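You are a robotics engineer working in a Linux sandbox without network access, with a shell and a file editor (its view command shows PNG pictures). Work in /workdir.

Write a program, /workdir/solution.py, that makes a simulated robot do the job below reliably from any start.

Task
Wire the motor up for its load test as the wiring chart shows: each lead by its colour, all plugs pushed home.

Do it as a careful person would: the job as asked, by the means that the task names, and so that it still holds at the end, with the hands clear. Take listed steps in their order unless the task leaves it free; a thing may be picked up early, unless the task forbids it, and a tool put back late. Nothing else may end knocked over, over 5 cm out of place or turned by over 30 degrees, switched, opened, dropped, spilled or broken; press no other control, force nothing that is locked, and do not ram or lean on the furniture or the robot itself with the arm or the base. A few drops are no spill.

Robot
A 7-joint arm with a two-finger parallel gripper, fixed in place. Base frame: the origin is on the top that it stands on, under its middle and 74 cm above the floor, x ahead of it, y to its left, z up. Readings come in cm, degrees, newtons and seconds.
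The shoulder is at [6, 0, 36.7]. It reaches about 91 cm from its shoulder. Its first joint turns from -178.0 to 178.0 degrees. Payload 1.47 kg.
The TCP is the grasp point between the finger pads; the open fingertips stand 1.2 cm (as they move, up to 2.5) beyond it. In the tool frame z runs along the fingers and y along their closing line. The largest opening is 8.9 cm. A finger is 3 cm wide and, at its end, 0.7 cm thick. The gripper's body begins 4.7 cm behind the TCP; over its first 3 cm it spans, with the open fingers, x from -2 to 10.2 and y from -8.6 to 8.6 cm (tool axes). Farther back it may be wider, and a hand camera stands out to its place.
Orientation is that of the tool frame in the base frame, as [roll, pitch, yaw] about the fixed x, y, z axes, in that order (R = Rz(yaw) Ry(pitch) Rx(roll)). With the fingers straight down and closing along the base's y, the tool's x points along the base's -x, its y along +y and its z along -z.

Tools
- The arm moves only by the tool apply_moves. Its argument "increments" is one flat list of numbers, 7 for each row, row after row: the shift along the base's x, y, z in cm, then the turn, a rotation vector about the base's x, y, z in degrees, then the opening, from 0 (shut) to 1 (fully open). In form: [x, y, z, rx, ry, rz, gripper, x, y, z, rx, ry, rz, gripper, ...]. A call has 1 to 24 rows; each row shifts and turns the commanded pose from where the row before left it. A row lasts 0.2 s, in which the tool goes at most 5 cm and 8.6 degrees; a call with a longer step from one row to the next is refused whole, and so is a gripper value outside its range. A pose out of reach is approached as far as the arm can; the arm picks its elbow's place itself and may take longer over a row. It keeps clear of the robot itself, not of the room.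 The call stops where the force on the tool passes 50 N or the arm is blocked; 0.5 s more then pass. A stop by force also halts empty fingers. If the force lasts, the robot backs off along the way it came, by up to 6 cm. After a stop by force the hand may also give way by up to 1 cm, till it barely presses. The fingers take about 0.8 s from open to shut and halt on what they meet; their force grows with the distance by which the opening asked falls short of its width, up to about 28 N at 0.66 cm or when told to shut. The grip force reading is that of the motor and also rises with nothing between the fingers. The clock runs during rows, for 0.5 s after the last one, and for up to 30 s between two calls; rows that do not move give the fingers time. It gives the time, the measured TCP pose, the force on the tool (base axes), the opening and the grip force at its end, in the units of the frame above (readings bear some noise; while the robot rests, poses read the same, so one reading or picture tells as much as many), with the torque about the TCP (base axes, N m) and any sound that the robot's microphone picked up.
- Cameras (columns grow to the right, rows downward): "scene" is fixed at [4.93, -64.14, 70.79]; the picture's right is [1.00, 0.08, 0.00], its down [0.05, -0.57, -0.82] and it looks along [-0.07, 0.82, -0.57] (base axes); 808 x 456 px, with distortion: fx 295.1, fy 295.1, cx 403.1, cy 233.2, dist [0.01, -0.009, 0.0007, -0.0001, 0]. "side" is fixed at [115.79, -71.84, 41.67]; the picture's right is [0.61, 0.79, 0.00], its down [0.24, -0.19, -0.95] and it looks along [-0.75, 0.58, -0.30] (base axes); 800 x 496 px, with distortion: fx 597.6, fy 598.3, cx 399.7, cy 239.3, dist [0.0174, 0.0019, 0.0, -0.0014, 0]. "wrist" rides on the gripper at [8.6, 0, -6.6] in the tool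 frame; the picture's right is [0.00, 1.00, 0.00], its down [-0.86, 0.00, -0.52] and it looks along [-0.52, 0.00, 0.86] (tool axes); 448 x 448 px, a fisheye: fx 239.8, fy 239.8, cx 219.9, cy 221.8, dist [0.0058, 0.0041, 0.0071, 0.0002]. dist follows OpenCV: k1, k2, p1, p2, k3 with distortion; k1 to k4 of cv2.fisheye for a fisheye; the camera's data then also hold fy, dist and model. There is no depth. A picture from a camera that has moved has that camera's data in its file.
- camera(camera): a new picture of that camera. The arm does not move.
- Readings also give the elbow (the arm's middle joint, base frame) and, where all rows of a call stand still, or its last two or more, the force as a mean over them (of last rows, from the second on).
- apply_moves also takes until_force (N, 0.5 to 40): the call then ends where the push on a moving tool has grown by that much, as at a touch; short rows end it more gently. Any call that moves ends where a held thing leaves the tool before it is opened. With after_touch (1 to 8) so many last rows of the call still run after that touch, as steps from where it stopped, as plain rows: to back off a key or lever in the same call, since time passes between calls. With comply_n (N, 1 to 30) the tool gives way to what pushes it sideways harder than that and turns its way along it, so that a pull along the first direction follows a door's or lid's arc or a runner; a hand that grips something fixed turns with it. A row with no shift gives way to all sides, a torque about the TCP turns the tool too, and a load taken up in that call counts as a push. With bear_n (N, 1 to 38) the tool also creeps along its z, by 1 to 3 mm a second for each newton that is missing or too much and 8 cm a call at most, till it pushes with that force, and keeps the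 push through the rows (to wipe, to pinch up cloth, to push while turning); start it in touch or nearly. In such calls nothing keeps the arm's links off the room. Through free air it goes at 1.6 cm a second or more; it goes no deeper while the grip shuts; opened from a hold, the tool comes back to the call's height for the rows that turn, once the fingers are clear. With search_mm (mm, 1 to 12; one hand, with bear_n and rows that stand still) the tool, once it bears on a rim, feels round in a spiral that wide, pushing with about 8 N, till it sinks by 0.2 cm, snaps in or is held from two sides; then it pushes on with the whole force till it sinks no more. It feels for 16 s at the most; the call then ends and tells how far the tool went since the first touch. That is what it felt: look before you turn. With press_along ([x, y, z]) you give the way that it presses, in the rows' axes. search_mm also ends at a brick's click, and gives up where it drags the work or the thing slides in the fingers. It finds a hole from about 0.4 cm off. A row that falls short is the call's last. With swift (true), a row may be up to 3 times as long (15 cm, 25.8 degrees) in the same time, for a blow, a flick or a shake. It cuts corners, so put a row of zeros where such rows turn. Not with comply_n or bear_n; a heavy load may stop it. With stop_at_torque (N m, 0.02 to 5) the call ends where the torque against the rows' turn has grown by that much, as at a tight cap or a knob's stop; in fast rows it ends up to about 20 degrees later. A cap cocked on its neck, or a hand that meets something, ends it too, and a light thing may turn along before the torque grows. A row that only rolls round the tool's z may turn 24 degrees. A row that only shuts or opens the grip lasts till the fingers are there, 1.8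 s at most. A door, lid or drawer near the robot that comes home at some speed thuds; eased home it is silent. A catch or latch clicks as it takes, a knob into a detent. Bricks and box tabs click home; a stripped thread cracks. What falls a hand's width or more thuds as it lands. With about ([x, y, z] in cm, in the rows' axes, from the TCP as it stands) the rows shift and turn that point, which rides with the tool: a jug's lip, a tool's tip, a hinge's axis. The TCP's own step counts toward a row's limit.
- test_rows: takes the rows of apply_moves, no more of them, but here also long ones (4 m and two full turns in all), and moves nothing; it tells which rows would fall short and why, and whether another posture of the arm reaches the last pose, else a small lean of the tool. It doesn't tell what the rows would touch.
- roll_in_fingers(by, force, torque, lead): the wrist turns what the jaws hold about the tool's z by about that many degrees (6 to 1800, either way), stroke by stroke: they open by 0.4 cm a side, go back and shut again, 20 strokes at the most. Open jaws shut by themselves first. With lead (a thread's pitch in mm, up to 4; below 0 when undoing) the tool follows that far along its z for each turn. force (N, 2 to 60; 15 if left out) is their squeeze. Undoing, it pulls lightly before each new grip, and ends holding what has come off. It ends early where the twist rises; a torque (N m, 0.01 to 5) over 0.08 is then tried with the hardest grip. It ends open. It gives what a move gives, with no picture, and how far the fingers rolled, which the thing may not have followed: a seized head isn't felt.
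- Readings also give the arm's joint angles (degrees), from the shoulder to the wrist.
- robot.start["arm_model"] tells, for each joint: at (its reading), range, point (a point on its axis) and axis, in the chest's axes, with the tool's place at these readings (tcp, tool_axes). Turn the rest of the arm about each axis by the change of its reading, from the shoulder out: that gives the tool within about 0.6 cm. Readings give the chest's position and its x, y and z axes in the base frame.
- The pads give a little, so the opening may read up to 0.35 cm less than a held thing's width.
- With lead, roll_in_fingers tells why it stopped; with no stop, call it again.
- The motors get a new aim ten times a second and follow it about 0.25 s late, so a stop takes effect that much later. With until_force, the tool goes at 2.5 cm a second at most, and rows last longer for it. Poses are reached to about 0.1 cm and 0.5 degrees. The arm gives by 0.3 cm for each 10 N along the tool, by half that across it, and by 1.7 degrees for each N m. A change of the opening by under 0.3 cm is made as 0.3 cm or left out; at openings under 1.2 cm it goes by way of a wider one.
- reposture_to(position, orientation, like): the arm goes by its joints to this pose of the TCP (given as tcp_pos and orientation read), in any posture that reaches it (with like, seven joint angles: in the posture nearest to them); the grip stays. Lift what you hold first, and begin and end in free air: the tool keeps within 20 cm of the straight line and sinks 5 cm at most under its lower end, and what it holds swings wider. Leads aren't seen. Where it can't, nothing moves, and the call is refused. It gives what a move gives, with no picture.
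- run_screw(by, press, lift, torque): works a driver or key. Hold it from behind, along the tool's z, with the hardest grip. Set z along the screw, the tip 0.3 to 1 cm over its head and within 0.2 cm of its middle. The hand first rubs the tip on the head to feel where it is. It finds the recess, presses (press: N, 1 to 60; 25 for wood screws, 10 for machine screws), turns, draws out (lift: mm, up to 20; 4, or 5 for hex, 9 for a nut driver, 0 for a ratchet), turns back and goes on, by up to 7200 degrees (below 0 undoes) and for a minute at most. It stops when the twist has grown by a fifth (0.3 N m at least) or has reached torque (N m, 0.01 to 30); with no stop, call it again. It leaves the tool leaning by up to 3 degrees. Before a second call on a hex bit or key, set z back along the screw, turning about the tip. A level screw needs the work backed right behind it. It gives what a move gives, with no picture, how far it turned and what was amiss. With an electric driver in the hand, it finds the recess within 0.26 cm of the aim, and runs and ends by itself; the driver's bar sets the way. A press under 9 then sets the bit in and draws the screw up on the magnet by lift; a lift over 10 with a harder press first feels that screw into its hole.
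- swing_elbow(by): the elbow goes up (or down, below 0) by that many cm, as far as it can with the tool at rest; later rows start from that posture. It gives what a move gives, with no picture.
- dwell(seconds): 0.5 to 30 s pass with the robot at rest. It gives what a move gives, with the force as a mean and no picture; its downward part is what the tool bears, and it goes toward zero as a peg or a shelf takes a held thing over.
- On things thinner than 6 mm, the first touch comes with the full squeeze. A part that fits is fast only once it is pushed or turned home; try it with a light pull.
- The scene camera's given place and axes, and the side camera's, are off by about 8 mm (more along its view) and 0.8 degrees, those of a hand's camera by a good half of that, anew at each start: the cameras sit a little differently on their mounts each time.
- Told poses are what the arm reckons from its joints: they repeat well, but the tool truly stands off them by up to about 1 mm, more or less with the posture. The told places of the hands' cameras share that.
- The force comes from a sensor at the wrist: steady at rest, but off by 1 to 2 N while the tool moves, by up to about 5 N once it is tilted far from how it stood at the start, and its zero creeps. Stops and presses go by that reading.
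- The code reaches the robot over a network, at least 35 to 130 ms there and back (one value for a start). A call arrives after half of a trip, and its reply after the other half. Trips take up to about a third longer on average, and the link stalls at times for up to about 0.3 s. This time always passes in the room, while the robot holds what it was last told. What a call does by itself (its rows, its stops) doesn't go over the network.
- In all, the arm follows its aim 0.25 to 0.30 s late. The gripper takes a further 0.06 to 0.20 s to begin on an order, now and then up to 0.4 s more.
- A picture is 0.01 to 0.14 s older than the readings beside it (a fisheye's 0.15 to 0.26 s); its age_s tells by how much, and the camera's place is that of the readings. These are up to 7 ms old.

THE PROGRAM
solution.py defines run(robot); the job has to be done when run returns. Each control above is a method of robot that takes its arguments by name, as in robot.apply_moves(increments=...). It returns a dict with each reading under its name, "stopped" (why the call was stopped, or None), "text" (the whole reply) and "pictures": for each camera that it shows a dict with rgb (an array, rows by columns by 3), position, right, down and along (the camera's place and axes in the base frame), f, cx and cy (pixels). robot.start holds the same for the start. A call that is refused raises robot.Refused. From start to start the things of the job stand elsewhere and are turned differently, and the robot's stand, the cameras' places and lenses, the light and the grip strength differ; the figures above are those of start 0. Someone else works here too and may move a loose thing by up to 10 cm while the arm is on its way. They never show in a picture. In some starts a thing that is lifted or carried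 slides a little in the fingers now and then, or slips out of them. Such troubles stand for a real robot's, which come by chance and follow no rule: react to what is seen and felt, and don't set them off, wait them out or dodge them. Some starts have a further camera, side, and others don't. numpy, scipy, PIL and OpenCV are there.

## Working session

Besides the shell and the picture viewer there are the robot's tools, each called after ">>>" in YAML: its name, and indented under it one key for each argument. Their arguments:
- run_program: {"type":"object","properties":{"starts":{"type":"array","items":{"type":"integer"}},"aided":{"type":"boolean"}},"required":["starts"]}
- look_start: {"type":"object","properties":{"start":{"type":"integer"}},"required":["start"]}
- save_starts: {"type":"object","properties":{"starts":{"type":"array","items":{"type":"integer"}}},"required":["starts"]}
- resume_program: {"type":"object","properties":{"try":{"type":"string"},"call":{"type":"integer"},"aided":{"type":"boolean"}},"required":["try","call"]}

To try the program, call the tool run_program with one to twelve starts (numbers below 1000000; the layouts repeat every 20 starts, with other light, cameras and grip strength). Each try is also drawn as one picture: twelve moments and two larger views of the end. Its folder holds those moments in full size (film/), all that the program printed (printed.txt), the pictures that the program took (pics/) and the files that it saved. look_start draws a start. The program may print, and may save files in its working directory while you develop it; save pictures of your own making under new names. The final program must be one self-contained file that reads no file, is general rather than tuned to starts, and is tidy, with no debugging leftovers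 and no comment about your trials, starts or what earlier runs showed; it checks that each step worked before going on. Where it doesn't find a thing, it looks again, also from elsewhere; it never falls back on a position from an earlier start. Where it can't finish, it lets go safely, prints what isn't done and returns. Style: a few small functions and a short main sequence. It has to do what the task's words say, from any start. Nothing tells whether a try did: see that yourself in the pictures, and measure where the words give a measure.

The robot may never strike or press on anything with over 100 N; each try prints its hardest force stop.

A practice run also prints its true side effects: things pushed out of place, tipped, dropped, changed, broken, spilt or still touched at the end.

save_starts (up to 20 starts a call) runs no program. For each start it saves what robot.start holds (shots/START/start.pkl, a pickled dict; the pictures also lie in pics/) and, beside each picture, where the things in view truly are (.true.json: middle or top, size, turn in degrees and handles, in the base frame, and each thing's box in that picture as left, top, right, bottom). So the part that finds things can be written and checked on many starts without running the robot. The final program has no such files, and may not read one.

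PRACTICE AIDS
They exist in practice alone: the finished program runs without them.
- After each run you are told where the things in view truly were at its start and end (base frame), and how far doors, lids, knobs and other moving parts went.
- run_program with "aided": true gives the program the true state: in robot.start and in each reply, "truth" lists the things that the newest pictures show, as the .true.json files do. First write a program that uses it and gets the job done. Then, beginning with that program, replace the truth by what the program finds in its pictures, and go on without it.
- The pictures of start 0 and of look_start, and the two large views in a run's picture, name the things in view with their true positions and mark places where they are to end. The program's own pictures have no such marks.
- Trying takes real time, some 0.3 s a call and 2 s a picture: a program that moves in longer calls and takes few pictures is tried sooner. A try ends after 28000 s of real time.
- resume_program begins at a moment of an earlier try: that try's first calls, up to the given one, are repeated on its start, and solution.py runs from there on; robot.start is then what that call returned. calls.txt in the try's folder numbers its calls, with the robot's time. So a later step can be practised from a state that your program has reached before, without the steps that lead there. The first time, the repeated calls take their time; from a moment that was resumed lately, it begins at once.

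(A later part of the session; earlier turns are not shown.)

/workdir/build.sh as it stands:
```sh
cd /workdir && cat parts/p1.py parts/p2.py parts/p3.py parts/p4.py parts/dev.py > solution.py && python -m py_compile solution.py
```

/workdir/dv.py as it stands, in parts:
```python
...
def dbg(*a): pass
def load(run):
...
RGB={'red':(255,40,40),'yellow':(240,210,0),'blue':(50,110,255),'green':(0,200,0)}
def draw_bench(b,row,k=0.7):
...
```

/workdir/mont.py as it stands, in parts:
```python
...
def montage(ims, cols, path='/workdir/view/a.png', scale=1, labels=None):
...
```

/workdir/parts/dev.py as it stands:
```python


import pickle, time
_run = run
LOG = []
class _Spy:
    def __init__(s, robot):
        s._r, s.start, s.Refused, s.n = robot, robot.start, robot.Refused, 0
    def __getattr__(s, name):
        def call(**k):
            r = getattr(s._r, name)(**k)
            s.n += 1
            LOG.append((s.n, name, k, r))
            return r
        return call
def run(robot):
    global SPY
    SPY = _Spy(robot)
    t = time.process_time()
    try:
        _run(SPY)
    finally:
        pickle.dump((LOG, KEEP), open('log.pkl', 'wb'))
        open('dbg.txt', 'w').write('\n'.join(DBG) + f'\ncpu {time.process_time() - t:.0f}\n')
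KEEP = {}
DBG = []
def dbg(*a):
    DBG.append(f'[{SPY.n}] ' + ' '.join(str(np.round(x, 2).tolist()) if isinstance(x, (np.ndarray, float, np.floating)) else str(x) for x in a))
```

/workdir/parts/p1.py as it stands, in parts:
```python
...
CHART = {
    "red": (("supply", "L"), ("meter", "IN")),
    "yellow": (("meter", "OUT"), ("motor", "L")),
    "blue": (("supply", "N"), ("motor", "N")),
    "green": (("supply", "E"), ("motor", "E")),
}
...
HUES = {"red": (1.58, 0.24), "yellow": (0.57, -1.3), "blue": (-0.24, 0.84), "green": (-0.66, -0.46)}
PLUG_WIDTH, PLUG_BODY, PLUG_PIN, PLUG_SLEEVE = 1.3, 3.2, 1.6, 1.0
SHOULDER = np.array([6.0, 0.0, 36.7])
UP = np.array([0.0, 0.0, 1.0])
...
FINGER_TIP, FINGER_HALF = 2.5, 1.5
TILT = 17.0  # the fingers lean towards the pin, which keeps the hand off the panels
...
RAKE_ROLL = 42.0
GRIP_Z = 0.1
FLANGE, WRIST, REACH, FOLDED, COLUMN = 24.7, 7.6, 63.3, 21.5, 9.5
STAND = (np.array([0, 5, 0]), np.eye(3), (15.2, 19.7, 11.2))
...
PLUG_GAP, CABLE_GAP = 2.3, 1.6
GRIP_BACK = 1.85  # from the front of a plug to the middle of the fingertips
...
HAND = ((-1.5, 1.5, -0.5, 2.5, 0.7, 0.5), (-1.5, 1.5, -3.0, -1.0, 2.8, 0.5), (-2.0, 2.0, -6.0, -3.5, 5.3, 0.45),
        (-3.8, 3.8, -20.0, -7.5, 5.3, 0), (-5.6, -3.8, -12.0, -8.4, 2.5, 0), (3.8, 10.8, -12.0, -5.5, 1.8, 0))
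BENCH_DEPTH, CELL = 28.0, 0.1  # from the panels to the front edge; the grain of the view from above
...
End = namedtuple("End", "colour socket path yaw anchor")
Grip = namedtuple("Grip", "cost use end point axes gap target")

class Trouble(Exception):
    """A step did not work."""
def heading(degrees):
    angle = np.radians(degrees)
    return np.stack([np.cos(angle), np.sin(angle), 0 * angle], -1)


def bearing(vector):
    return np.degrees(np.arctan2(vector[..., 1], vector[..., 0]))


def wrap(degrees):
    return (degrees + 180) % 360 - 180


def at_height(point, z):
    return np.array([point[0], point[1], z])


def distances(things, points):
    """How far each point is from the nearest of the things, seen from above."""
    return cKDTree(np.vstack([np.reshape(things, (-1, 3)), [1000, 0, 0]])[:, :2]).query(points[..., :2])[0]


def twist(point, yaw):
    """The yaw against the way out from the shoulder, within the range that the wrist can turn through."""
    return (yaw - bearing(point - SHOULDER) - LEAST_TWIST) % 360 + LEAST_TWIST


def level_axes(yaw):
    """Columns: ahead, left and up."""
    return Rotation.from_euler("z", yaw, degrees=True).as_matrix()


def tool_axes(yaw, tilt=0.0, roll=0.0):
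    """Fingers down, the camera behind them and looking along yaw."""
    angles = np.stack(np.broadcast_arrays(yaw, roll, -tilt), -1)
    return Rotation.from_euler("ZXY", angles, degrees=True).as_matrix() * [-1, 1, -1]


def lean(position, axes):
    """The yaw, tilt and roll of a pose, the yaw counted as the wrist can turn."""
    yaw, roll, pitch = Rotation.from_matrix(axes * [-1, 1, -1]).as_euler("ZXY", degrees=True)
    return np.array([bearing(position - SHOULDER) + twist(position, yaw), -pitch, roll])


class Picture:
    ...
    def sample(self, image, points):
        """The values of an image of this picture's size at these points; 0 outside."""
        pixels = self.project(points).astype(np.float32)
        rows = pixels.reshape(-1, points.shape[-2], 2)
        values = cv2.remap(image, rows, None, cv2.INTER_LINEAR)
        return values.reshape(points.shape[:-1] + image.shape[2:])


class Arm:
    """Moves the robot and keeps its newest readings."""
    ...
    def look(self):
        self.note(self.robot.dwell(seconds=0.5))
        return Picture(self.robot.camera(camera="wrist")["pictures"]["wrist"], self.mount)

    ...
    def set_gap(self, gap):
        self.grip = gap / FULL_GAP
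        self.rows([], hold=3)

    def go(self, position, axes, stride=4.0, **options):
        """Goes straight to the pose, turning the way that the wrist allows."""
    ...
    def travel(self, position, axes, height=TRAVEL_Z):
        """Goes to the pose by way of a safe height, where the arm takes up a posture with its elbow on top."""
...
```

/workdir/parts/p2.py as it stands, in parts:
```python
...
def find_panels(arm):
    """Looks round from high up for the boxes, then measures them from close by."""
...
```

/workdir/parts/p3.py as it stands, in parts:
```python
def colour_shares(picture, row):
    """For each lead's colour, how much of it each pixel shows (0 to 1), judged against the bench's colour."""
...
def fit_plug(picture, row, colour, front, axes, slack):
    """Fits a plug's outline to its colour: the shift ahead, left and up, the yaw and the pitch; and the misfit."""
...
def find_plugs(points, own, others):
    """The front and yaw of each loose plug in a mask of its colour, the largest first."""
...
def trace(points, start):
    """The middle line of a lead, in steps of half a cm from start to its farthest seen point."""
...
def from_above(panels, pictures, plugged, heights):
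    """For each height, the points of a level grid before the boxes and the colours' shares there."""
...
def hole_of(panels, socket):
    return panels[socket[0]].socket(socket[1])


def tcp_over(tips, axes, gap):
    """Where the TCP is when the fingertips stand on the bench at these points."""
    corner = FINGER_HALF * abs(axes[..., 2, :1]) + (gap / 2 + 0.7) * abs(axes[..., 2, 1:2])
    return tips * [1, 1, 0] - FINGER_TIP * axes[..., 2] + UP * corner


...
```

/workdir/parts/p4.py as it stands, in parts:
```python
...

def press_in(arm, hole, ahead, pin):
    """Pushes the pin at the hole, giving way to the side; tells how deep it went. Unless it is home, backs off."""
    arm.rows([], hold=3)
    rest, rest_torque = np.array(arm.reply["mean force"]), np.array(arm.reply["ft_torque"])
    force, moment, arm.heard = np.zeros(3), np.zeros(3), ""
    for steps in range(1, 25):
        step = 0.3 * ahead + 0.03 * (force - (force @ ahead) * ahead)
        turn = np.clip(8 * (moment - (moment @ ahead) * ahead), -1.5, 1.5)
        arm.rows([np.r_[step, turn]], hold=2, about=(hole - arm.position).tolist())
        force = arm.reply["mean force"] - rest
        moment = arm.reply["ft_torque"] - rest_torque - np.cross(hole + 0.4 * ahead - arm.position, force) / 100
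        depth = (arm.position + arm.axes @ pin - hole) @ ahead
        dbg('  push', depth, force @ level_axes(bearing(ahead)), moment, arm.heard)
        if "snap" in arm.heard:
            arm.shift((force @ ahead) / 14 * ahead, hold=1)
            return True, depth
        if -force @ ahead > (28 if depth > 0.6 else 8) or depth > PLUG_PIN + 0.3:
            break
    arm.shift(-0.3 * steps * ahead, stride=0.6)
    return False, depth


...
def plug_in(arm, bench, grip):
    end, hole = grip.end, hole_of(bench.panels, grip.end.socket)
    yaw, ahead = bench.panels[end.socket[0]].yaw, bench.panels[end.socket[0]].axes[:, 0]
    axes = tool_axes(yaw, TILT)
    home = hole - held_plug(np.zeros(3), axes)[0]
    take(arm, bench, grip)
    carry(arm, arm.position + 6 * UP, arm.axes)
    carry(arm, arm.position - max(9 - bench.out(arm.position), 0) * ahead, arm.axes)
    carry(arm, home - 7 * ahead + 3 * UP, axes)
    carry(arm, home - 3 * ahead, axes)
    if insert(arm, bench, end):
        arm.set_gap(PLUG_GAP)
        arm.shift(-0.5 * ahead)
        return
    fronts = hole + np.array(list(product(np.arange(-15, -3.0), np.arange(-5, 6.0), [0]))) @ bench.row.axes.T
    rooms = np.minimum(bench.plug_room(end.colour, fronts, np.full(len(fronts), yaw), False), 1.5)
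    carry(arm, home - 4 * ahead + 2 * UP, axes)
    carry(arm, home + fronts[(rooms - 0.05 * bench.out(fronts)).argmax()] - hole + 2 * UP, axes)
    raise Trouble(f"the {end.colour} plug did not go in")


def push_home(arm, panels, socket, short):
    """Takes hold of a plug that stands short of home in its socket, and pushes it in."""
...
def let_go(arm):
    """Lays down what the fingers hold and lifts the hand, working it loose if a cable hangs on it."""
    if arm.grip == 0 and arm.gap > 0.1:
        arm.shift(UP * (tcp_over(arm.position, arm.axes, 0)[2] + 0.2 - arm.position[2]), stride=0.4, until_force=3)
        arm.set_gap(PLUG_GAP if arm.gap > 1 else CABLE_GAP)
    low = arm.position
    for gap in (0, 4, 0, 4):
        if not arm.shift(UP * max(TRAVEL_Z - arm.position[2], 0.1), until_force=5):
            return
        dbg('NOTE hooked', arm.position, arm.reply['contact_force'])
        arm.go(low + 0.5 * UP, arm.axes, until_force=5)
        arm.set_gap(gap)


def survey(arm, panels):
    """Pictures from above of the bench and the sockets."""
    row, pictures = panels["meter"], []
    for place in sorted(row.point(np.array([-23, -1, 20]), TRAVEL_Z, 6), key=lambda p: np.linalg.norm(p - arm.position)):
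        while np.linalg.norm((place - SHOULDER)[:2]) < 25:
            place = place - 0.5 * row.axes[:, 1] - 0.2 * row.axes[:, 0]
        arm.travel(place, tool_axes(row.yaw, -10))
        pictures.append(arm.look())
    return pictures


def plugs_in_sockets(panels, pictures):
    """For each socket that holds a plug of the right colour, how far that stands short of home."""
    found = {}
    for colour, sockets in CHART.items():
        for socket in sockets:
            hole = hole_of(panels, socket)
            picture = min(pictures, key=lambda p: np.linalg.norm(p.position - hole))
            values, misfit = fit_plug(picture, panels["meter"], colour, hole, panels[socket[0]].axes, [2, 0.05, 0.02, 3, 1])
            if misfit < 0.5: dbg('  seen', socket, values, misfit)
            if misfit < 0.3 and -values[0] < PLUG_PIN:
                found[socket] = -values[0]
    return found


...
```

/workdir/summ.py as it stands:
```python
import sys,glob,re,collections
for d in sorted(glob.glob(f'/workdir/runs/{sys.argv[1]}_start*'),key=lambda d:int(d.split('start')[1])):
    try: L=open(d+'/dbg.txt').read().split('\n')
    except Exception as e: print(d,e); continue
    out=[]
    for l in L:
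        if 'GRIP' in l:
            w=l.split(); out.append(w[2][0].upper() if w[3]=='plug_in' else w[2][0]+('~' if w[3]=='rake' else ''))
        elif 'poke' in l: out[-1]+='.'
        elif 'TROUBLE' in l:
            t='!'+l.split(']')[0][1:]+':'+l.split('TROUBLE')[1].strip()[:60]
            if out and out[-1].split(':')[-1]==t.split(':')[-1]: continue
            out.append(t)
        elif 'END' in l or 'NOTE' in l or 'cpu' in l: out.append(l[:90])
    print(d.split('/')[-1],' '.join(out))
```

View /workdir/view/a.png

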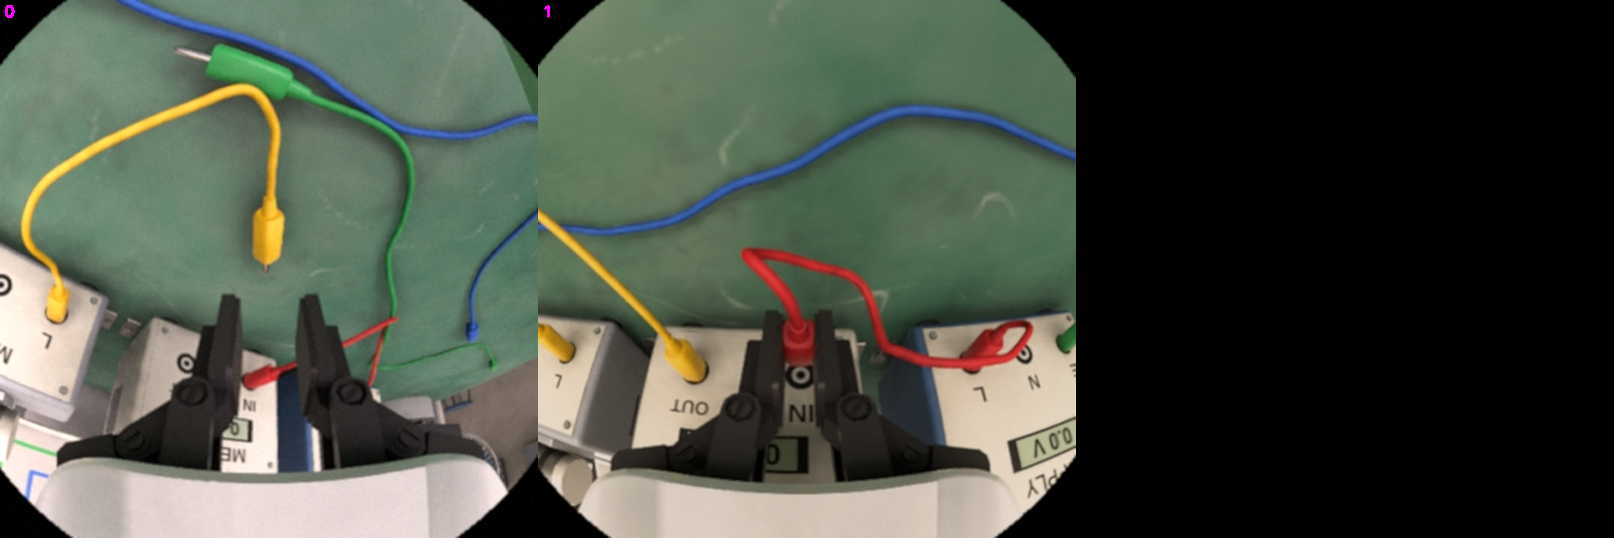

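```bash
cd /workdir && cp -r parts parts_v2 && python - <<'E'
import re
p1=open('parts/p1.py').read()
p1=p1.replace('Grip = namedtuple("Grip", "cost use end point axes gap target")','Grip = namedtuple("Grip", "cost use end tcp axes gap target")')
p1=p1.replace('GRIP_Z = 0.1\n','GRIP_Z, CABLE_TOP, CARRY_Z = 0.1, 0.38, 6.0\n')
open('parts/p1.py','w').write(p1)

p3=open('parts/p3.py').read()
p3=p3[:p3.index('def tcp_over(')]+'''def tcp_over(tips, axes, gap=0.0, height=0.0):
    """Where the TCP is when the fingertips stand that high over these points of the bench."""
    corner = FINGER_HALF * abs(axes[..., 2, :1]) + (gap / 2 + 0.7) * abs(axes[..., 2, 1:2])
    return tips * [1, 1, 0] - FINGER_TIP * axes[..., 2] + UP * (corner + height)


def plug_grip(fronts, yaws):
    """The poses in which plugs that lie so are taken for plugging in."""
    axes = tool_axes(yaws, TILT)
    return tcp_over(fronts - GRIP_BACK * heading(yaws), axes, height=GRIP_Z), axes


class Bench:
    """The leads in front of the boxes, and the room that the hand has among them."""

    def __init__(self, panels, pictures, plugged):
        self.panels, self.row, self.plugged = panels, panels["meter"], plugged
        (points, shares), (high_points, high_shares) = from_above(panels, pictures, plugged, (0.5, 3.5))
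        self.cable, self.plugs, self.raised = {}, {}, {}
        for index, colour in enumerate(HUES):
            labels = ndimage.label(shares[..., index] > 0.4, np.ones((3, 3)))[0]
            self.cable[colour] = points[(labels > 0) & (np.bincount(labels.ravel())[labels] > 25)]
            self.plugs[colour] = find_plugs(points, shares[..., index] > 0.5, shares.max(2) > 0.3)
            high = high_points[high_shares[..., index] > 0.5]
            holes = [hole_of(panels, socket) for socket in CHART[colour] if socket in plugged]
            self.raised[colour] = high[distances(holes, high) < (13 if len(holes) == 2 else 10)]
        self.shares = shares

    def out(self, points):
        return (self.row.middle - points) @ self.row.axes[:, 0]

    def loose_ends(self, colour):
        """The lead's ends that are still to be plugged in; yaw is None where the plug is out of sight."""
        free, cable = [socket for socket in CHART[colour] if socket not in self.plugged], self.cable[colour]
        if not free or len(cable) < 50:
            return []
        anchor = next((hole_of(self.panels, socket) - 4.2 * self.row.axes[:, 0]
                       for socket in CHART[colour] if socket in self.plugged), None)
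        found = [(trace(cable, front), yaw) for front, yaw in self.plugs[colour][:len(free)]]
        if len(found) < len(free):
            first = found[0][0][0] if found else cable[0] if anchor is None else anchor
            found.append((trace(cable, trace(cable, first)[-1]), None))
        return [End(colour, free[0 if (path[0] - path[-1]) @ self.row.axes[:, 1] > 0 else -1], path, yaw, anchor)
                for path, yaw in found]

    def flat_things(self, end):
        return np.vstack([points for colour, points in self.cable.items() if colour != end.colour])

    def tall_things(self, end):
        """Points on the other plugs, and on the other leads where they hang from their sockets."""
        plugs = [front - np.linspace(-1, 4.5, 8)[:, None] * heading(yaw) for colour in HUES for front, yaw in
                 self.plugs[colour] if colour != end.colour or np.linalg.norm(front - end.path[0]) > 2]
        return np.vstack(plugs + [points for colour, points in self.raised.items() if colour != end.colour])

    def arm_room(self, tcps, axes, gap):
        """For poses of the hand, how many cm are to spare round it and in the arm's reach."""
        hand = np.array([point for x0, x1, z0, z1, half, growth in HAND for point in
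                         product(np.linspace(x0, x1, 4), np.linspace(-1, 1, 7) * (half + growth * gap), (z0, z1))])
        points = tcps[..., None, :] + hand @ np.swapaxes(axes, -1, -2)
        blocks = [(self.row.point(0, 0, -10), self.row.axes, (10.3, 27.6, 16)), STAND]
        blocks += [(hole_of(self.panels, socket), self.row.axes, (6, 1.2, 1.2)) for socket in self.plugged]
        rooms = [(abs((points - middle) @ frame) - half).max(-1).min(-1) for middle, frame, half in blocks]
        flanges = tcps - FLANGE * axes[..., 2] - SHOULDER
        along = (flanges * axes[..., 2]).sum(-1)
        turn = twist(tcps, bearing(-axes[..., 0]))
        return np.min([*rooms, distances(SHOULDER, points).min(-1) - COLUMN, points[..., 2].min(-1) + 9,
                       REACH - np.hypot(along, np.sqrt((flanges ** 2).sum(-1) - along ** 2) - WRIST),
                       np.linalg.norm(flanges[..., :2], axis=-1) - FOLDED, (turn - 6) / 10, (325 - turn) / 10], 0)

    def finger_room(self, end, tcps, axes, gap):
        """For grips on a lead, how many cm are to spare between the open fingertips and the other leads."""
        sole = np.array(list(product(np.linspace(-1.4, 1.4, 5), np.linspace(-1, 1, 7) * (gap / 2 + 0.35), [FINGER_TIP])))
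        points = tcps[..., None, :] + sole @ np.swapaxes(axes, -1, -2)
        flat = np.where(points[..., 2] > CABLE_TOP, np.inf, distances(self.flat_things(end), points) - 0.15)
        return np.minimum(flat, distances(self.tall_things(end), points) - 1.2).min(-1)
'''
open('parts/p3.py','w').write(p3)

p4=open('parts/p4.py').read()
plan='''

def crowding(bench, end, tcp, axes, gap):
    """The cost of a grip for what else the fingers would meet there: other leads, or a loop of the same one."""
    beside = tcp + np.array(list(product((-1.2, 0, 1.2), (-gap / 2 - 0.4, gap / 2 + 0.4), [FINGER_TIP]))) @ axes.T
    rooms = [bench.finger_room(end, tcp, axes, gap), distances(bench.cable[end.colour], beside).min() - 0.15]
    if gap == PLUG_GAP:
        rooms.append(distances(bench.flat_things(end), end.path[1:6]).min() - 0.35)
    return 0 if min(rooms) > 0 else 12 - 5 * min(rooms)


def within_leash(end, spot, places):
    """Whether a spot of the lead can be brought to these places while its other end stays in its socket."""
    if end.anchor is None:
        return np.full(len(places), True)
    leash = max(np.linalg.norm(end.path[spot] - end.anchor), (len(end.path) - spot) / 2 - 7)
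    return np.linalg.norm(places - end.anchor, axis=1) < leash


def clear_spots(bench, end):
    """Fronts, yaws and costs of the places near its socket where a plug could be laid and then taken well."""
    hole = hole_of(bench.panels, end.socket) * [1, 1, 0]
    grid = np.array(list(product(range(-21, -4, 2), range(-18, 19, 2), range(-90, 91, 30))), float)
    fronts, yaws = hole + (grid * [1, 1, 0]) @ bench.row.axes.T, bench.row.yaw + grid[:, 2]
    poses, bodies = plug_grip(fronts, yaws), fronts[:, None] - np.linspace(-1.5, 4.5, 7)[:, None] * heading(yaws)[:, None]
    room = np.min([bench.arm_room(*poses, PLUG_GAP) - 0.5, bench.finger_room(end, *poses, PLUG_GAP),
                   distances(bench.flat_things(end), bodies).min(1) - 0.3,
                   distances(bench.raised[end.colour], bodies).min(1) - 2.5], 0)
    bend = abs(wrap(yaws - bearing(fronts - end.path[min(30, len(end.path) - 1)]))) + abs(wrap(yaws - end.yaw)) / 2
    costs = (2 * np.maximum(1.2 - room, 0) + 0.003 * bend + 0.02 * distances(end.path[0], fronts)
             + 0.02 * distances(hole, fronts) + 50 * ~within_leash(end, 0, fronts))
    best = np.argsort(costs)[:200]
    return fronts[best], yaws[best], costs[best]


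def plan_plug_in(bench, end):
    """The grip with which a plug goes straight from where it lies into its socket."""
    tcp, axes = plug_grip(end.path[0], end.yaw)
    if bench.arm_room(tcp, axes, PLUG_GAP) > 0 and lean(tcp, axes)[0] - bench.row.yaw < 170:
        strain = np.linalg.norm(end.path[-1] - hole_of(bench.panels, end.socket))
        yield Grip(0.01 * strain + crowding(bench, end, tcp, axes, PLUG_GAP), plug_in, end, tcp, axes, PLUG_GAP, None)


def plan_move(bench, end):
    """Grips that take a plug to a clear spot: upright and above the cables round it, or leaning for more reach."""
    fronts, yaws, costs = clear_spots(bench, end)
    turns = wrap(yaws - end.yaw)
    for yaw, tilt in product((end.yaw, end.yaw + 180), (0, 20, -20, -35)):
        axes = tool_axes(yaw, tilt)
        tips = end.path[0] - PLUG_BODY / 2 * heading(end.yaw) + 1.9 * axes[:, 2]
        tcp = tcp_over(tips, axes, height=GRIP_Z if tilt else CABLE_TOP + 0.02)
        if bench.arm_room(tcp, axes, PLUG_GAP) < 0:
            continue
        targets = fronts + level_axes(turns[:, None]) @ (tcp - end.path[0] * [1, 1, 0])
        fine = (abs(turns) < 150) & (abs(twist(targets, yaw + turns) - twist(tcp, yaw) - turns) < 90)
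        for share, lift in ((0.25, CARRY_Z), (0.5, CARRY_Z), (0.75, CARRY_Z), (1, 0)):
            way = tcp + share * (targets - tcp) + lift * UP
            fine &= bench.arm_room(way, tool_axes(yaw + share * turns, tilt), PLUG_GAP) > 0
        if fine.any():
            best = fine.argmax()
            yield Grip(costs[best] + 0.01 * abs(tilt) + crowding(bench, end, tcp, axes, PLUG_GAP), move, end,
                       tcp, axes, PLUG_GAP, (targets[best], tool_axes(yaw + turns[best], tilt)))


def plan_drag(bench, end):
    """Pulls on the cable, which make the plug trail along to where the hand can get at it."""
    angles, pulls = (grid.ravel() for grid in np.meshgrid(np.arange(-105, 106, 15), np.arange(4, 19, 2)))
    for spot, flip in product(range(12, min(len(end.path) - 11, 70), 3), (0, 180)):
        point, yaw = end.path[spot], bearing(end.path[spot - 3] - end.path[spot + 3]) + flip
        tcp, axes = tcp_over(point, tool_axes(yaw)), tool_axes(yaw)
        if bench.arm_room(tcp, axes, CABLE_GAP) < 0 or end.anchor is not None and len(end.path) - spot < 20:
            continue
        length = np.linalg.norm(end.path[0] - point) + (3 if end.yaw is None else 0)
        ways = bearing(point - end.path[0]) + angles
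        targets = tcp + pulls[:, None] * heading(ways)
        yaws = ways + 180 - 2 * np.degrees(np.arctan(np.tan(np.radians(angles / 2)) * np.exp(-pulls / max(length, 4))))
        plugs = targets + (length - PLUG_BODY / 2) * heading(yaws)
        fine = (bench.arm_room(targets, tool_axes(yaws + flip), CABLE_GAP) > 0) & within_leash(end, spot, targets)
        fine &= (abs(twist(targets, yaws + flip) - twist(tcp, yaw)) < 150) & (bench.out(targets) < BENCH_DEPTH - 6)
        room = np.min([bench.out(plugs) - 9, 19 - abs(distances(SHOULDER, plugs) - 48), distances(end.path[3], plugs) - 5,
                       distances(bench.tall_things(end), plugs) - 4], 0)
        way = distances(bench.tall_things(end), np.linspace(tcp, targets, 9)[1:]).min(0) - 2.5
        costs = 0.06 * pulls + 0.1 * length + 0.005 * abs(angles) + np.maximum(-room, 0) / 2 + np.maximum(-way, 0)
        if fine.any():
            best = np.where(fine, costs, np.inf).argmin()
            yield Grip(costs[best] + crowding(bench, end, tcp, axes, CABLE_GAP), drag, end, tcp, axes, CABLE_GAP,
                       (targets[best], tool_axes(yaws[best] + flip)))


def plan_rake(bench, end):
    """Strokes of the shut fingers that bring a lead away from the panels."""
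    ahead, axes = bench.row.axes[:, 0], tool_axes(bench.row.yaw + 90, 0, -RAKE_ROLL)
    for spot in range(3, min(len(end.path) - (0 if end.anchor is None else 20), 50), 2):
        out = bench.out(end.path[spot])
        tcp = tcp_over(end.path[spot] + (2.05 if spot < 7 else 1.2) * ahead, axes, height=0.05)
        if out < 7 and bench.arm_room(tcp, axes, 0) > 0:
            yield Grip(0.03 * spot + max(3 - out, 0), rake, end, tcp, axes, 0, (tcp - (10 - out) * ahead, axes))


def best_grip(bench, end, tried):
    """The simplest way to get on with an end; a grip counts for less each time that it has been tried."""
    best = Grip(np.inf, *[None] * 6)
    for effort, plan in ((0, plan_plug_in), (3, plan_move), (7, plan_drag), (10, plan_rake))[2 * (end.yaw is None):]:
        for grip in plan(bench, end) if effort < best.cost else ():
            repeats = sum(old.use is grip.use and np.linalg.norm(old.tcp - grip.tcp) < 2.5 for old in tried)
            best = min(best, grip._replace(cost=effort + grip.cost + 5 * repeats), key=lambda grip: grip.cost)
    return best


def choose_grip(bench, tried):
    """First come the plugs that must be pulled into the open, then the leads in the order of the chart."""
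    def cost(grip):
        repeats = sum(old.end.colour == grip.end.colour and old.use is not plug_in for old in tried)
        return grip.cost + 5 * list(CHART).index(grip.end.colour) + repeats / 2 - 25 * (grip.gap != PLUG_GAP)

    grips = [best_grip(bench, end, tried) for colour in CHART for end in bench.loose_ends(colour)]
    if not any(grip.use for grip in grips):
        raise Trouble("no loose lead is within reach")
    return min((grip for grip in grips if grip.use), key=cost)


def aim(bench, picture, grip):
    """The pose of a grip, set right by a close picture."""
    end, tcp, axes = grip.end, None, grip.axes
    if grip.gap == PLUG_GAP:
        front, level = at_height(end.path[0], PLUG_WIDTH / 2), level_axes(end.yaw)
        values, misfit = fit_plug(picture, bench.row, end.colour, front, level, [1, 1, 0.001, 20, 0.01])
        dbg('aim', end.colour, values, 'misfit', misfit)
        if misfit < 0.25:
            tcp, axes = front + level @ values[:3] + level_axes(values[3]) @ (grip.tcp - front), level_axes(values[3]) @ axes
    else:
        cable = Bench(bench.panels, [picture], bench.plugged).cable[end.colour]
        part = cable[distances(grip.tcp, cable) < 1.6]
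        if len(part) > 50:
            tcp = at_height(part.mean(0), grip.tcp[2])
    if tcp is None or bench.arm_room(tcp, axes, grip.gap) < -0.7:
        raise Trouble(f"the {end.colour} lead does not lie as it seemed to")
    return tcp, axes


def come_down(arm, tcp, axes):
    if not arm.go(tcp + 1.5 * UP, axes, until_force=5):
        arm.go(tcp, axes, stride=0.2, until_force=3)
    dbg('down', arm.position - tcp, arm.reply['contact_force'], arm.reply['joint angles'])
    if np.linalg.norm(arm.position - tcp) > 0.35:
        raise Trouble("the fingers did not get all the way down")


def shut(arm, gap):
    """Shuts the fingers and checks that they hold a plug, or a cable, as the gap suits."""
    arm.set_gap(0)
    dbg('gap', arm.gap)
    if not (1.1 < arm.gap < 2.0 if gap == PLUG_GAP else 0.1 < arm.gap < 1.0):
        arm.set_gap(gap)
        raise Trouble("the fingers missed the lead")


def take(arm, bench, grip):
    arm.set_gap(grip.gap)
    arm.travel(grip.tcp + CARRY_Z * UP, grip.axes)
    come_down(arm, *aim(bench, arm.look(), grip))
    shut(arm, grip.gap)


def carry(arm, position, axes):
    if arm.go(position, axes, until_force=7):
        raise Trouble("the lead is caught")


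def lay_down(arm, tcp, axes):
    """Sets the held plug on the bench and opens the fingers."""
    carry(arm, tcp + CARRY_Z * UP, axes)
    if not arm.go(tcp + 1.5 * UP, axes, until_force=5):
        arm.go(tcp, axes, stride=0.2, until_force=2)
    arm.set_gap(PLUG_GAP)


def move(arm, bench, grip):
    take(arm, bench, grip)
    carry(arm, arm.position + CARRY_Z * UP, arm.axes)
    lay_down(arm, *grip.target)


def drag(arm, bench, grip):
    take(arm, bench, grip)
    carry(arm, arm.position + 2 * UP, grip.axes)
    carry(arm, grip.target[0] + 2 * UP, grip.target[1])


def rake(arm, bench, grip):
    arm.set_gap(0)
    arm.travel(grip.tcp + CARRY_Z * UP, grip.axes)
    come_down(arm, grip.tcp, grip.axes)
    carry(arm, *grip.target)
    carry(arm, arm.position + 1.5 * grip.axes[:, 2] * [1, 1, -1], grip.axes)


def held_plug(position, axes):
    """The front and axes of a plug that sits in the fingers as it was taken from the bare bench."""
    level = axes @ tool_axes(0, TILT).T
    return position + level @ (UP * PLUG_WIDTH / 2 - plug_grip(np.zeros(3), 0)[0]), level


'''
p4=plan+p4[p4.index('def press_in('):]
a,b=p4.index('    fronts = hole + np.array(list(product(np.arange(-15'),p4.index('    raise Trouble(f"the {end.colour} plug did not go in")')
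p4=p4[:a]+'''    fronts, yaws, _ = clear_spots(bench, end)
    carry(arm, home - 7 * ahead + 3 * UP, axes)
    lay_down(arm, *plug_grip(fronts[0], yaws[0]))
'''+p4[b:]
p4=p4.replace("carry(arm, arm.position + 6 * UP, arm.axes)","carry(arm, arm.position + CARRY_Z * UP, arm.axes)")
p4=p4.replace("(tcp_over(arm.position, arm.axes, 0)[2] + 0.2 - arm.position[2])","(tcp_over(arm.position, arm.axes, height=0.2)[2] - arm.position[2])")
p4=p4.replace("TRAVEL_Z, 6), key","TRAVEL_Z, 4.5), key")
p4=p4[:p4.index('def plugs_in_sockets')]+'''def plugs_in_sockets(panels, pictures, grips):
    """For each socket that has been tried and now holds its plug, how far that stands short of home."""
    found = {}
    for colour, socket in {grip.end[:2] for grip in grips if grip.use is plug_in}:
        hole = hole_of(panels, socket)
        picture = min(pictures, key=lambda p: np.linalg.norm(p.position - hole))
        values, misfit = fit_plug(picture, panels["meter"], colour, hole, panels[socket[0]].axes, [2, 0.05, 0.02, 3, 1])
        body = hole - np.linspace(1.7, 2.8, 6)[:, None] * panels[socket[0]].axes[:, 0]
        shown = picture.sample(colour_shares(picture, panels["meter"])[colour], body).max()
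        dbg('  seen', socket, values, misfit, shown)
        if shown > 0.5 and misfit < 0.4 and -values[0] < PLUG_PIN:
            found[socket] = -values[0]
    return found


def run(robot):
    arm = Arm(robot)
    panels = find_panels(arm)
    KEEP['mount'] = arm.mount; KEEP['panels'] = {n: [*p.middle[:2], p.yaw] for n, p in panels.items()}; KEEP['steps'] = []
    tried, plugged, pushed = [], {}, []
    for _ in range(36):
        try:
            pictures = survey(arm, panels)
            plugged = plugs_in_sockets(panels, pictures, tried)
            short = [socket for socket in plugged if plugged[socket] > 0.35 and pushed.count(socket) < 2]
            KEEP['steps'].append([SPY.n, list(plugged), None])
            if short:
                dbg('NOTE short', short)
                pushed.append(short[0])
                push_home(arm, panels, short[0], plugged[short[0]])
            elif len(plugged) == 8:
                break
            else:
                bench = Bench(panels, pictures, plugged)
                grip = choose_grip(bench, tried)
                tried.append(grip)
                KEEP['steps'][-1][2] = (grip.end.colour, grip.tcp, 0, grip.target)
                dbg('GRIP', grip.end.colour, grip.use.__name__, grip.end.socket, 'cost', grip.cost, grip.tcp, lean(grip.tcp, grip.axes), 'n', len(plugged))
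                grip.use(arm, bench, grip)
        except Trouble as trouble:
            dbg('TROUBLE', trouble)
        let_go(arm)
    dbg('END', len(plugged))
'''
open('parts/p4.py','w').write(p4)
s=open('summ.py').read()
s=s.replace("('~' if w[3]=='rake' else '')","{'rake':'~','move':'','drag':'>'}[w[3]]").replace("out.append(l[:90])","out.append(l[:42].replace('NOTE ',''))")
open('summ.py','w').write(s)
E
sh build.sh; cat > t10.py <<'E'
import sys,time
from dv import *
# offline planner check on recorded surveys
ims=[];lab=[]
for run,sel in (('015_start0',[0]),('015_start1',[0,1,3]),('015_start2',[0]),('015_start3',[0,4]),('015_start4',[0,1,12,20]),('015_start5',[0,4,14,27])):
    LOG,KEEP,panels,pics=load(run)
    for i in sel:
        n,plugged,g=KEEP['steps'][i]
        t=time.time()
        b=Bench(panels,[p for p in pics if p.n<=n][-3:],plugged)
        im,px=draw_bench(b,panels['meter'])
        txt=''
        for c in CHART:
            for e in b.loose_ends(c):
                g=best_grip(b,e,[])
                if not g.use: txt+=f' {c[0]}:none'; continue
                txt+=f' {c[0]}:{g.use.__name__[:4]}{g.cost:.1f}'+(f'/{lean(g.tcp,g.axes)[1]:.0f}' if g.use is move else '')
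                col={plug_in:(255,255,255),move:(0,255,255)}.get(g.use,(255,0,255))
                cv2.circle(im,tuple(px(g.tcp).tolist()),12,col,2)
                if g.target:
                    cv2.arrowedLine(im,tuple(px(g.tcp).tolist()),tuple(px(g.target[0]).tolist()),col,2)
                    if g.use is move:
                        y=e.yaw+bearing(g.target[1][:,0])-bearing(g.axes[:,0])
                        cv2.line(im,tuple(px(g.target[0]-2*heading(y)).tolist()),tuple(px(g.target[0]+3*heading(y)).tolist()),RGB[c],5)
        print(run,i,txt,f'{time.time()-t:.1f}s')
        ims.append(im);lab.append(f'{run[4:]} {i}')
montage(ims,3,scale=0.5,labels=lab)
E
python t10.py
```

```text
015_start0 0  r:move3.4/-0 r:rake10.4 y:move4.4/-35 y:plug0.3 b:rake10.4 b:move4.0/-35 g:plug0.7 g:plug0.5 2.7s
015_start1 0  r:drag10.0 r:plug0.2 y:move3.4/-0 y:move3.4/-0 b:plug0.6 b:move3.9/-35 g:plug0.6 g:plug0.6 2.8s
015_start1 1  r:plug0.1 r:move3.8/-35 y:move3.4/-0 y:move3.4/-0 b:move3.9/-35 b:move3.5/20 g:plug0.6 g:plug0.6 3.6s
015_start1 3  r:plug0.6 r:drag9.1 y:plug0.3 y:move3.4/-0 b:move3.9/-35 b:plug0.6 g:plug0.6 g:plug0.6 2.3s
015_start2 0  r:rake10.1 r:rake11.1 y:move3.5/-0 y:plug0.2 b:rake10.3 b:drag9.0 g:drag8.7 g:drag11.0 2.8s
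015_start3 0  r:move3.4/-0 r:rake10.8 y:drag10.0 y:move3.7/-20 b:drag8.7 b:plug0.5 g:drag9.5 g:drag8.5 3.2s
015_start3 4  r:plug0.3 r:drag13.6 y:move3.8/-35 y:move3.3/-0 b:plug0.5 b:drag8.7 g:drag10.0 g:drag8.7 3.1s
015_start4 0  r:plug0.1 r:plug0.3 y:move3.9/-35 y:plug0.3 b:drag8.8 b:plug0.5 g:plug0.5 g:plug0.7 1.7s
015_start4 1  r:move3.3/-0 y:move3.9/-35 y:plug0.3 b:drag8.7 b:plug0.5 g:plug0.5 g:plug0.7 2.4s
015_start4 12  r:plug0.1 b:drag11.2 b:plug0.5 g:plug0.5 g:plug0.7 1.8s
015_start4 20  b:plug0.5 b:drag11.1 1.9s
015_start5 0  r:plug0.2 r:plug0.3 y:move3.5/-20 y:rake10.8 b:drag9.6 b:plug0.6 g:plug0.5 g:plug0.7 1.7s
015_start5 4  y:move3.7/-20 y:rake10.8 b:drag9.6 b:plug0.6 g:plug0.5 g:plug0.7 2.3s
015_start5 14  y:plug0.1 b:plug0.3 b:plug0.3 g:plug0.4 g:drag8.9 1.5s
015_start5 27  y:plug0.1 b:move3.5/-0 g:plug0.5 g:plug0.7 2.2s
```

View /workdir/view/a.png

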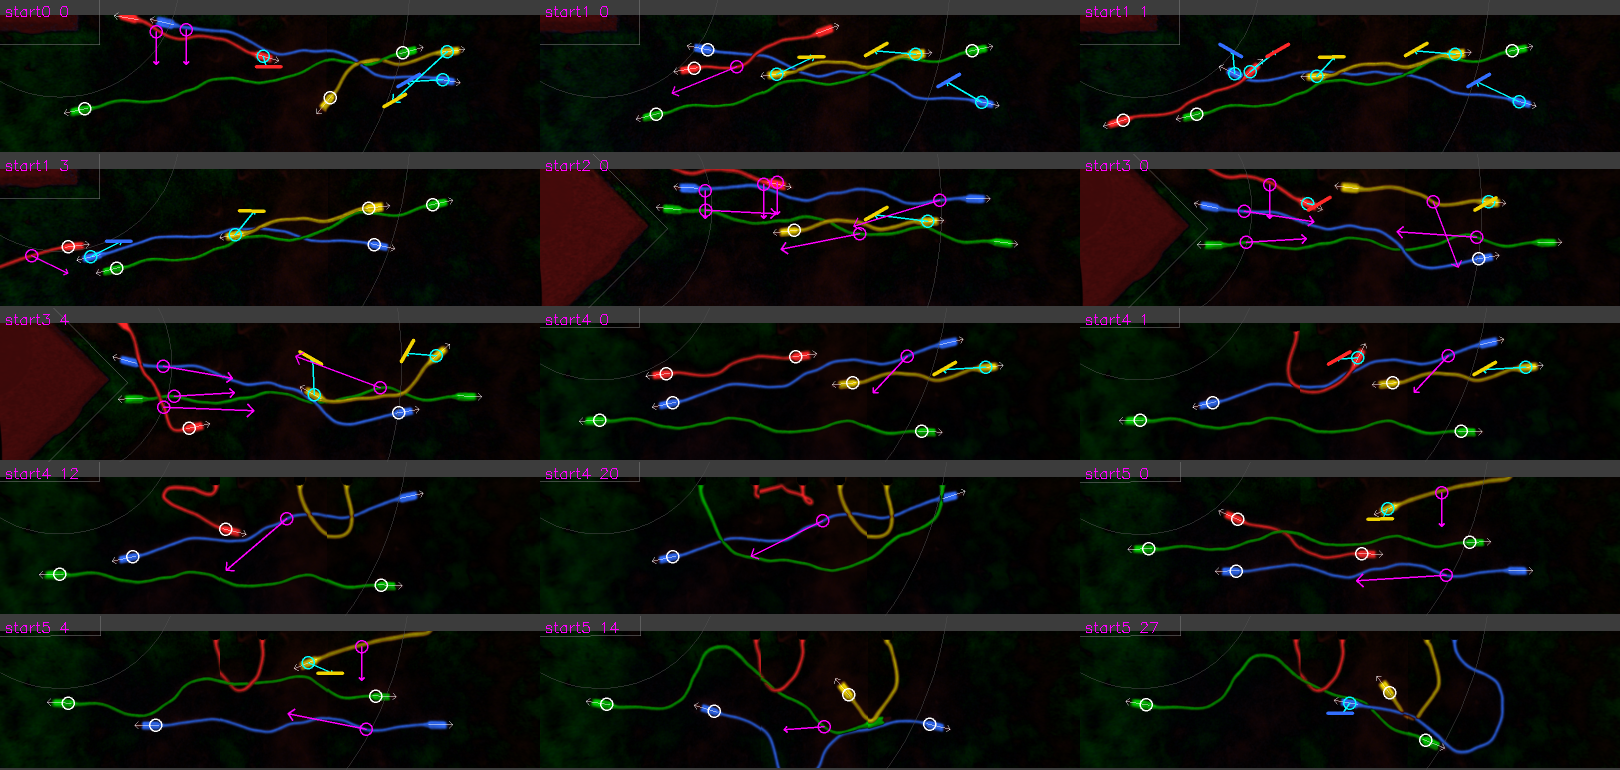

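```bash
cd /workdir && sed -i 's/19 - abs(distances(SHOULDER, plugs) - 48)/23 - abs(distances(SHOULDER, plugs) - 50)/' parts/p4.py && sh build.sh
```

```text
(no output)
```

>>> run_program:
  starts: [0,1,2,3,4,5]
  aided: true

```text
start 0: the program ran to its end; ended at 1470 s after 758 calls; force stops 0; side effects: none; picture: runs/016_start0/film.png
truly, at the start (base frame, cm): red test lead middle [33.2, -12.0, 0.3]; red test plug middle [18.9, -7.8, 0.7], turned 175.0 degrees; red test plug middle [47.5, -16.2, 0.7], turned 125.0 degrees; yellow test lead middle [70.2, -17.7, 0.6]; yellow test plug middle [58.9, -25.6, 0.7], turned 51.0 degrees; yellow test plug middle [84.6, -14.8, 0.7], turned 157.0 degrees; blue test lead middle [55.0, -15.1, 0.3]; blue test plug middle [26.2, -9.1, 0.7], turned 139.0 degrees; blue test plug middle [83.6, -20.8, 0.7], turned -159.0 degrees; green test lead middle [42.8, -20.8, 0.3]; green test plug middle [9.4, -26.7, 0.7], turned -155.0 degrees; green test plug middle [76.2, -14.8, 0.7], turned 14.0 degrees
truly, at the end (base frame, cm): red test lead middle [40.1, -15.9, 2.9]; red test plug middle [35.8, -7.8, 4.2], turned 124.0 degrees; red test plug middle [46.8, -7.8, 4.2], turned 179.0 degrees; yellow test lead middle [59.6, -13.2, 3.1]; yellow test plug middle [53.2, -7.8, 4.2], turned -175.0 degrees; yellow test plug middle [64.2, -7.8, 4.2], turned 0.0 degrees; blue test lead middle [51.6, -17.4, 2.0]; blue test plug middle [31.0, -7.8, 4.2], turned 34.0 degrees; blue test plug middle [69.0, -7.8, 4.2], turned -36.0 degrees; green test lead middle [49.7, -19.8, 1.5]; green test plug middle [26.2, -7.8, 4.2], turned 122.0 degrees; green test plug middle [73.8, -7.8, 4.2], turned -140.0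 degrees

start 1: the program ran to its end; ended at 1050 s after 663 calls; force stops 0; side effects: none; picture: runs/016_start1/film.png
truly, at the start (base frame, cm): red test lead middle [37.4, -15.2, 0.5]; red test plug middle [23.0, -18.6, 0.7], turned 43.0 degrees; red test plug middle [51.6, -10.6, 0.7], turned 50.0 degrees; yellow test lead middle [55.3, -17.4, 0.5]; yellow test plug middle [40.5, -19.5, 0.7], turned 5.0 degrees; yellow test plug middle [70.0, -15.4, 0.8], turned 93.0 degrees; blue test lead middle [54.6, -19.7, 0.3]; blue test plug middle [25.7, -14.2, 0.7], turned -128.0 degrees; blue test plug middle [83.4, -25.3, 0.7], turned 94.0 degrees; green test lead middle [48.9, -21.1, 0.3]; green test plug middle [15.7, -27.8, 0.7], turned 158.0 degrees; green test plug middle [82.1, -14.4, 0.7], turned 131.0 degrees
truly, at the end (base frame, cm): red test lead middle [37.1, -16.6, 3.2]; red test plug middle [35.8, -7.8, 4.2], turned 154.0 degrees; red test plug middle [33.3, -11.0, 0.7], turned 58.0 degrees; yellow test lead middle [59.6, -16.1, 3.2]; yellow test plug middle [53.2, -7.8, 4.2], turned 1.0 degrees; yellow test plug middle [64.2, -7.8, 4.2], turned -108.0 degrees; blue test lead middle [52.7, -18.2, 1.6]; blue test plug middle [31.0, -7.8, 4.2], turned 21.0 degrees; blue test plug middle [69.0, -7.8, 4.2], turned -42.0 degrees; green test lead middle [49.2, -19.7, 1.4]; green test plug middle [26.2, -7.8, 4.2], turned 26.0 degrees; green test plug middle [73.8, -7.8, 4.2], turned -93.0 degrees

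start 2: the program ran to its end; ended at 1897 s after 1016 calls; force stops 0; side effects: none; picture: runs/016_start2/film.png
truly, at the start (base frame, cm): red test lead middle [28.2, -10.9, 0.3]; red test plug middle [20.5, 1.8, 0.7], turned 118.0 degrees; red test plug middle [36.3, -23.4, 0.7], turned 88.0 degrees; yellow test lead middle [41.8, -39.9, 0.5]; yellow test plug middle [30.3, -30.5, 0.7], turned -36.0 degrees; yellow test plug middle [52.8, -50.0, 0.7], turned -160.0 degrees; blue test lead middle [42.3, -31.7, 0.3]; blue test plug middle [22.3, -10.2, 0.7], turned 140.0 degrees; blue test plug middle [62.3, -53.2, 0.7], turned 118.0 degrees; green test lead middle [38.5, -37.1, 0.3]; green test plug middle [17.1, -10.8, 0.7], turned 163.0 degrees; green test plug middle [60.0, -63.3, 0.7], turned 156.0 degrees
truly, at the end (base frame, cm): red test lead middle [33.8, -27.2, 3.4]; red test plug middle [33.9, -16.7, 4.2], turned -51.0 degrees; red test plug middle [41.7, -24.5, 4.2], turned -20.0 degrees; yellow test lead middle [45.8, -39.4, 2.7]; yellow test plug middle [46.3, -29.0, 4.2], turned -20.0 degrees; yellow test plug middle [54.0, -36.8, 4.2], turned 149.0 degrees; blue test lead middle [37.7, -32.6, 2.2]; blue test plug middle [30.5, -13.3, 4.2], turned -34.0 degrees; blue test plug middle [57.4, -40.1, 4.2], turned -45.0 degrees; green test lead middle [37.4, -32.1, 1.3]; green test plug middle [27.2, -9.9, 4.2], turned -38.0 degrees; green test plug middle [60.8, -43.5, 4.2], turned 170.0 degrees

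start 3: the program ran to its end; ended at 1210 s after 634 calls; force stops 0; side effects: none; picture: runs/016_start3/film.png
truly, at the start (base frame, cm): red test lead middle [26.5, -11.1, 0.3]; red test plug middle [20.9, 2.7, 0.7], turned 127.0 degrees; red test plug middle [32.2, -24.9, 0.7], turned 71.0 degrees; yellow test lead middle [48.9, -38.7, 0.3]; yellow test plug middle [39.4, -27.2, 0.7], turned 165.0 degrees; yellow test plug middle [58.3, -50.2, 0.7], turned 117.0 degrees; blue test lead middle [33.3, -34.3, 0.3]; blue test plug middle [17.1, -10.0, 0.7], turned 78.0 degrees; blue test plug middle [49.7, -57.0, 0.7], turned -136.0 degrees; green test lead middle [36.4, -39.9, 0.3]; green test plug middle [12.2, -16.0, 0.7], turned 141.0 degrees; green test plug middle [60.5, -63.6, 0.7], turned 179.0 degrees
truly, at the end (base frame, cm): red test lead middle [31.3, -25.4, 3.0]; red test plug middle [33.9, -16.7, 4.2], turned -82.0 degrees; red test plug middle [41.7, -24.4, 4.2], turned 122.0 degrees; yellow test lead middle [44.5, -39.0, 3.8]; yellow test plug middle [46.2, -29.0, 4.2], turned -45.0 degrees; yellow test plug middle [54.0, -36.7, 4.2], turned 140.0 degrees; blue test lead middle [37.6, -34.1, 3.5]; blue test plug middle [30.5, -13.3, 4.2], turned -156.0 degrees; blue test plug middle [57.4, -40.1, 4.2], turned -45.0 degrees; green test lead middle [35.1, -34.9, 1.5]; green test plug middle [27.1, -9.9, 4.2], turned 131.0 degrees; green test plug middle [60.8, -43.5, 4.2], turned -168.0 degrees

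start 4: the program ran to its end; ended at 1016 s after 564 calls; force stops 0; side effects: none; picture: runs/016_start4/film.png
truly, at the start (base frame, cm): red test lead middle [32.3, -21.1, 0.3]; red test plug middle [17.6, -23.0, 0.7], turned -158.0 degrees; red test plug middle [47.1, -19.1, 0.7], turned 147.0 degrees; yellow test lead middle [69.4, -23.1, 0.3]; yellow test plug middle [54.5, -24.8, 0.7], turned -137.0 degrees; yellow test plug middle [84.1, -21.4, 0.7], turned 174.0 degrees; blue test lead middle [47.6, -22.7, 0.3]; blue test plug middle [18.9, -28.9, 0.7], turned -162.0 degrees; blue test plug middle [76.3, -16.5, 0.7], turned 174.0 degrees; green test lead middle [38.3, -33.2, 0.3]; green test plug middle [4.4, -32.0, 0.7], turned -149.0 degrees; green test plug middle [72.2, -34.4, 0.7], turned -159.0 degrees
truly, at the end (base frame, cm): red test lead middle [40.9, -21.1, 3.9]; red test plug middle [35.8, -12.8, 4.2], turned 136.0 degrees; red test plug middle [46.8, -12.8, 4.2], turned 0.0 degrees; yellow test lead middle [58.7, -21.2, 3.5]; yellow test plug middle [53.2, -12.8, 4.2], turned -177.0 degrees; yellow test plug middle [64.2, -12.8, 4.2], turned -173.0 degrees; blue test lead middle [50.9, -24.6, 1.7]; blue test plug middle [31.0, -12.8, 4.2], turned 104.0 degrees; blue test plug middle [69.0, -12.8, 4.2], turned -12.0 degrees; green test lead middle [49.7, -25.9, 1.6]; green test plug middle [26.2, -12.8, 4.2], turned 114.0 degrees; green test plug middle [73.8, -12.8, 4.2], turned -88.0 degrees

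start 5: the program ran to its end; ended at 938 s after 578 calls; force stops 0; side effects: none; picture: runs/016_start5/film.png
truly, at the start (base frame, cm): red test lead middle [37.8, -25.7, 0.5]; red test plug middle [24.0, -20.4, 0.7], turned -22.0 degrees; red test plug middle [52.1, -28.0, 0.7], turned 10.0 degrees; yellow test lead middle [69.3, -14.8, 0.4]; yellow test plug middle [54.9, -19.4, 0.7], turned 167.0 degrees; yellow test plug middle [83.4, -10.5, 0.7], turned 151.0 degrees; blue test lead middle [52.7, -31.4, 0.3]; blue test plug middle [23.3, -31.4, 0.7], turned -168.0 degrees; blue test plug middle [82.1, -31.4, 0.7], turned 167.0 degrees; green test lead middle [39.9, -25.7, 0.3]; green test plug middle [6.1, -26.9, 0.7], turned 127.0 degrees; green test plug middle [73.8, -25.7, 0.7], turned -113.0 degrees
truly, at the end (base frame, cm): red test lead middle [42.3, -20.9, 3.0]; red test plug middle [35.8, -12.8, 4.2], turned -164.0 degrees; red test plug middle [46.8, -12.8, 4.2], turned 38.0 degrees; yellow test lead middle [58.9, -21.1, 3.8]; yellow test plug middle [53.2, -12.8, 4.2], turned -115.0 degrees; yellow test plug middle [64.2, -12.8, 4.2], turned -144.0 degrees; blue test lead middle [50.9, -24.9, 1.6]; blue test plug middle [31.0, -12.8, 4.2], turned 47.0 degrees; blue test plug middle [69.0, -12.8, 4.2], turned -120.0 degrees; green test lead middle [48.1, -23.5, 1.6]; green test plug middle [26.2, -12.8, 4.2], turned 52.0 degrees; green test plug middle [73.8, -12.8, 4.2], turned -174.0 degrees
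```

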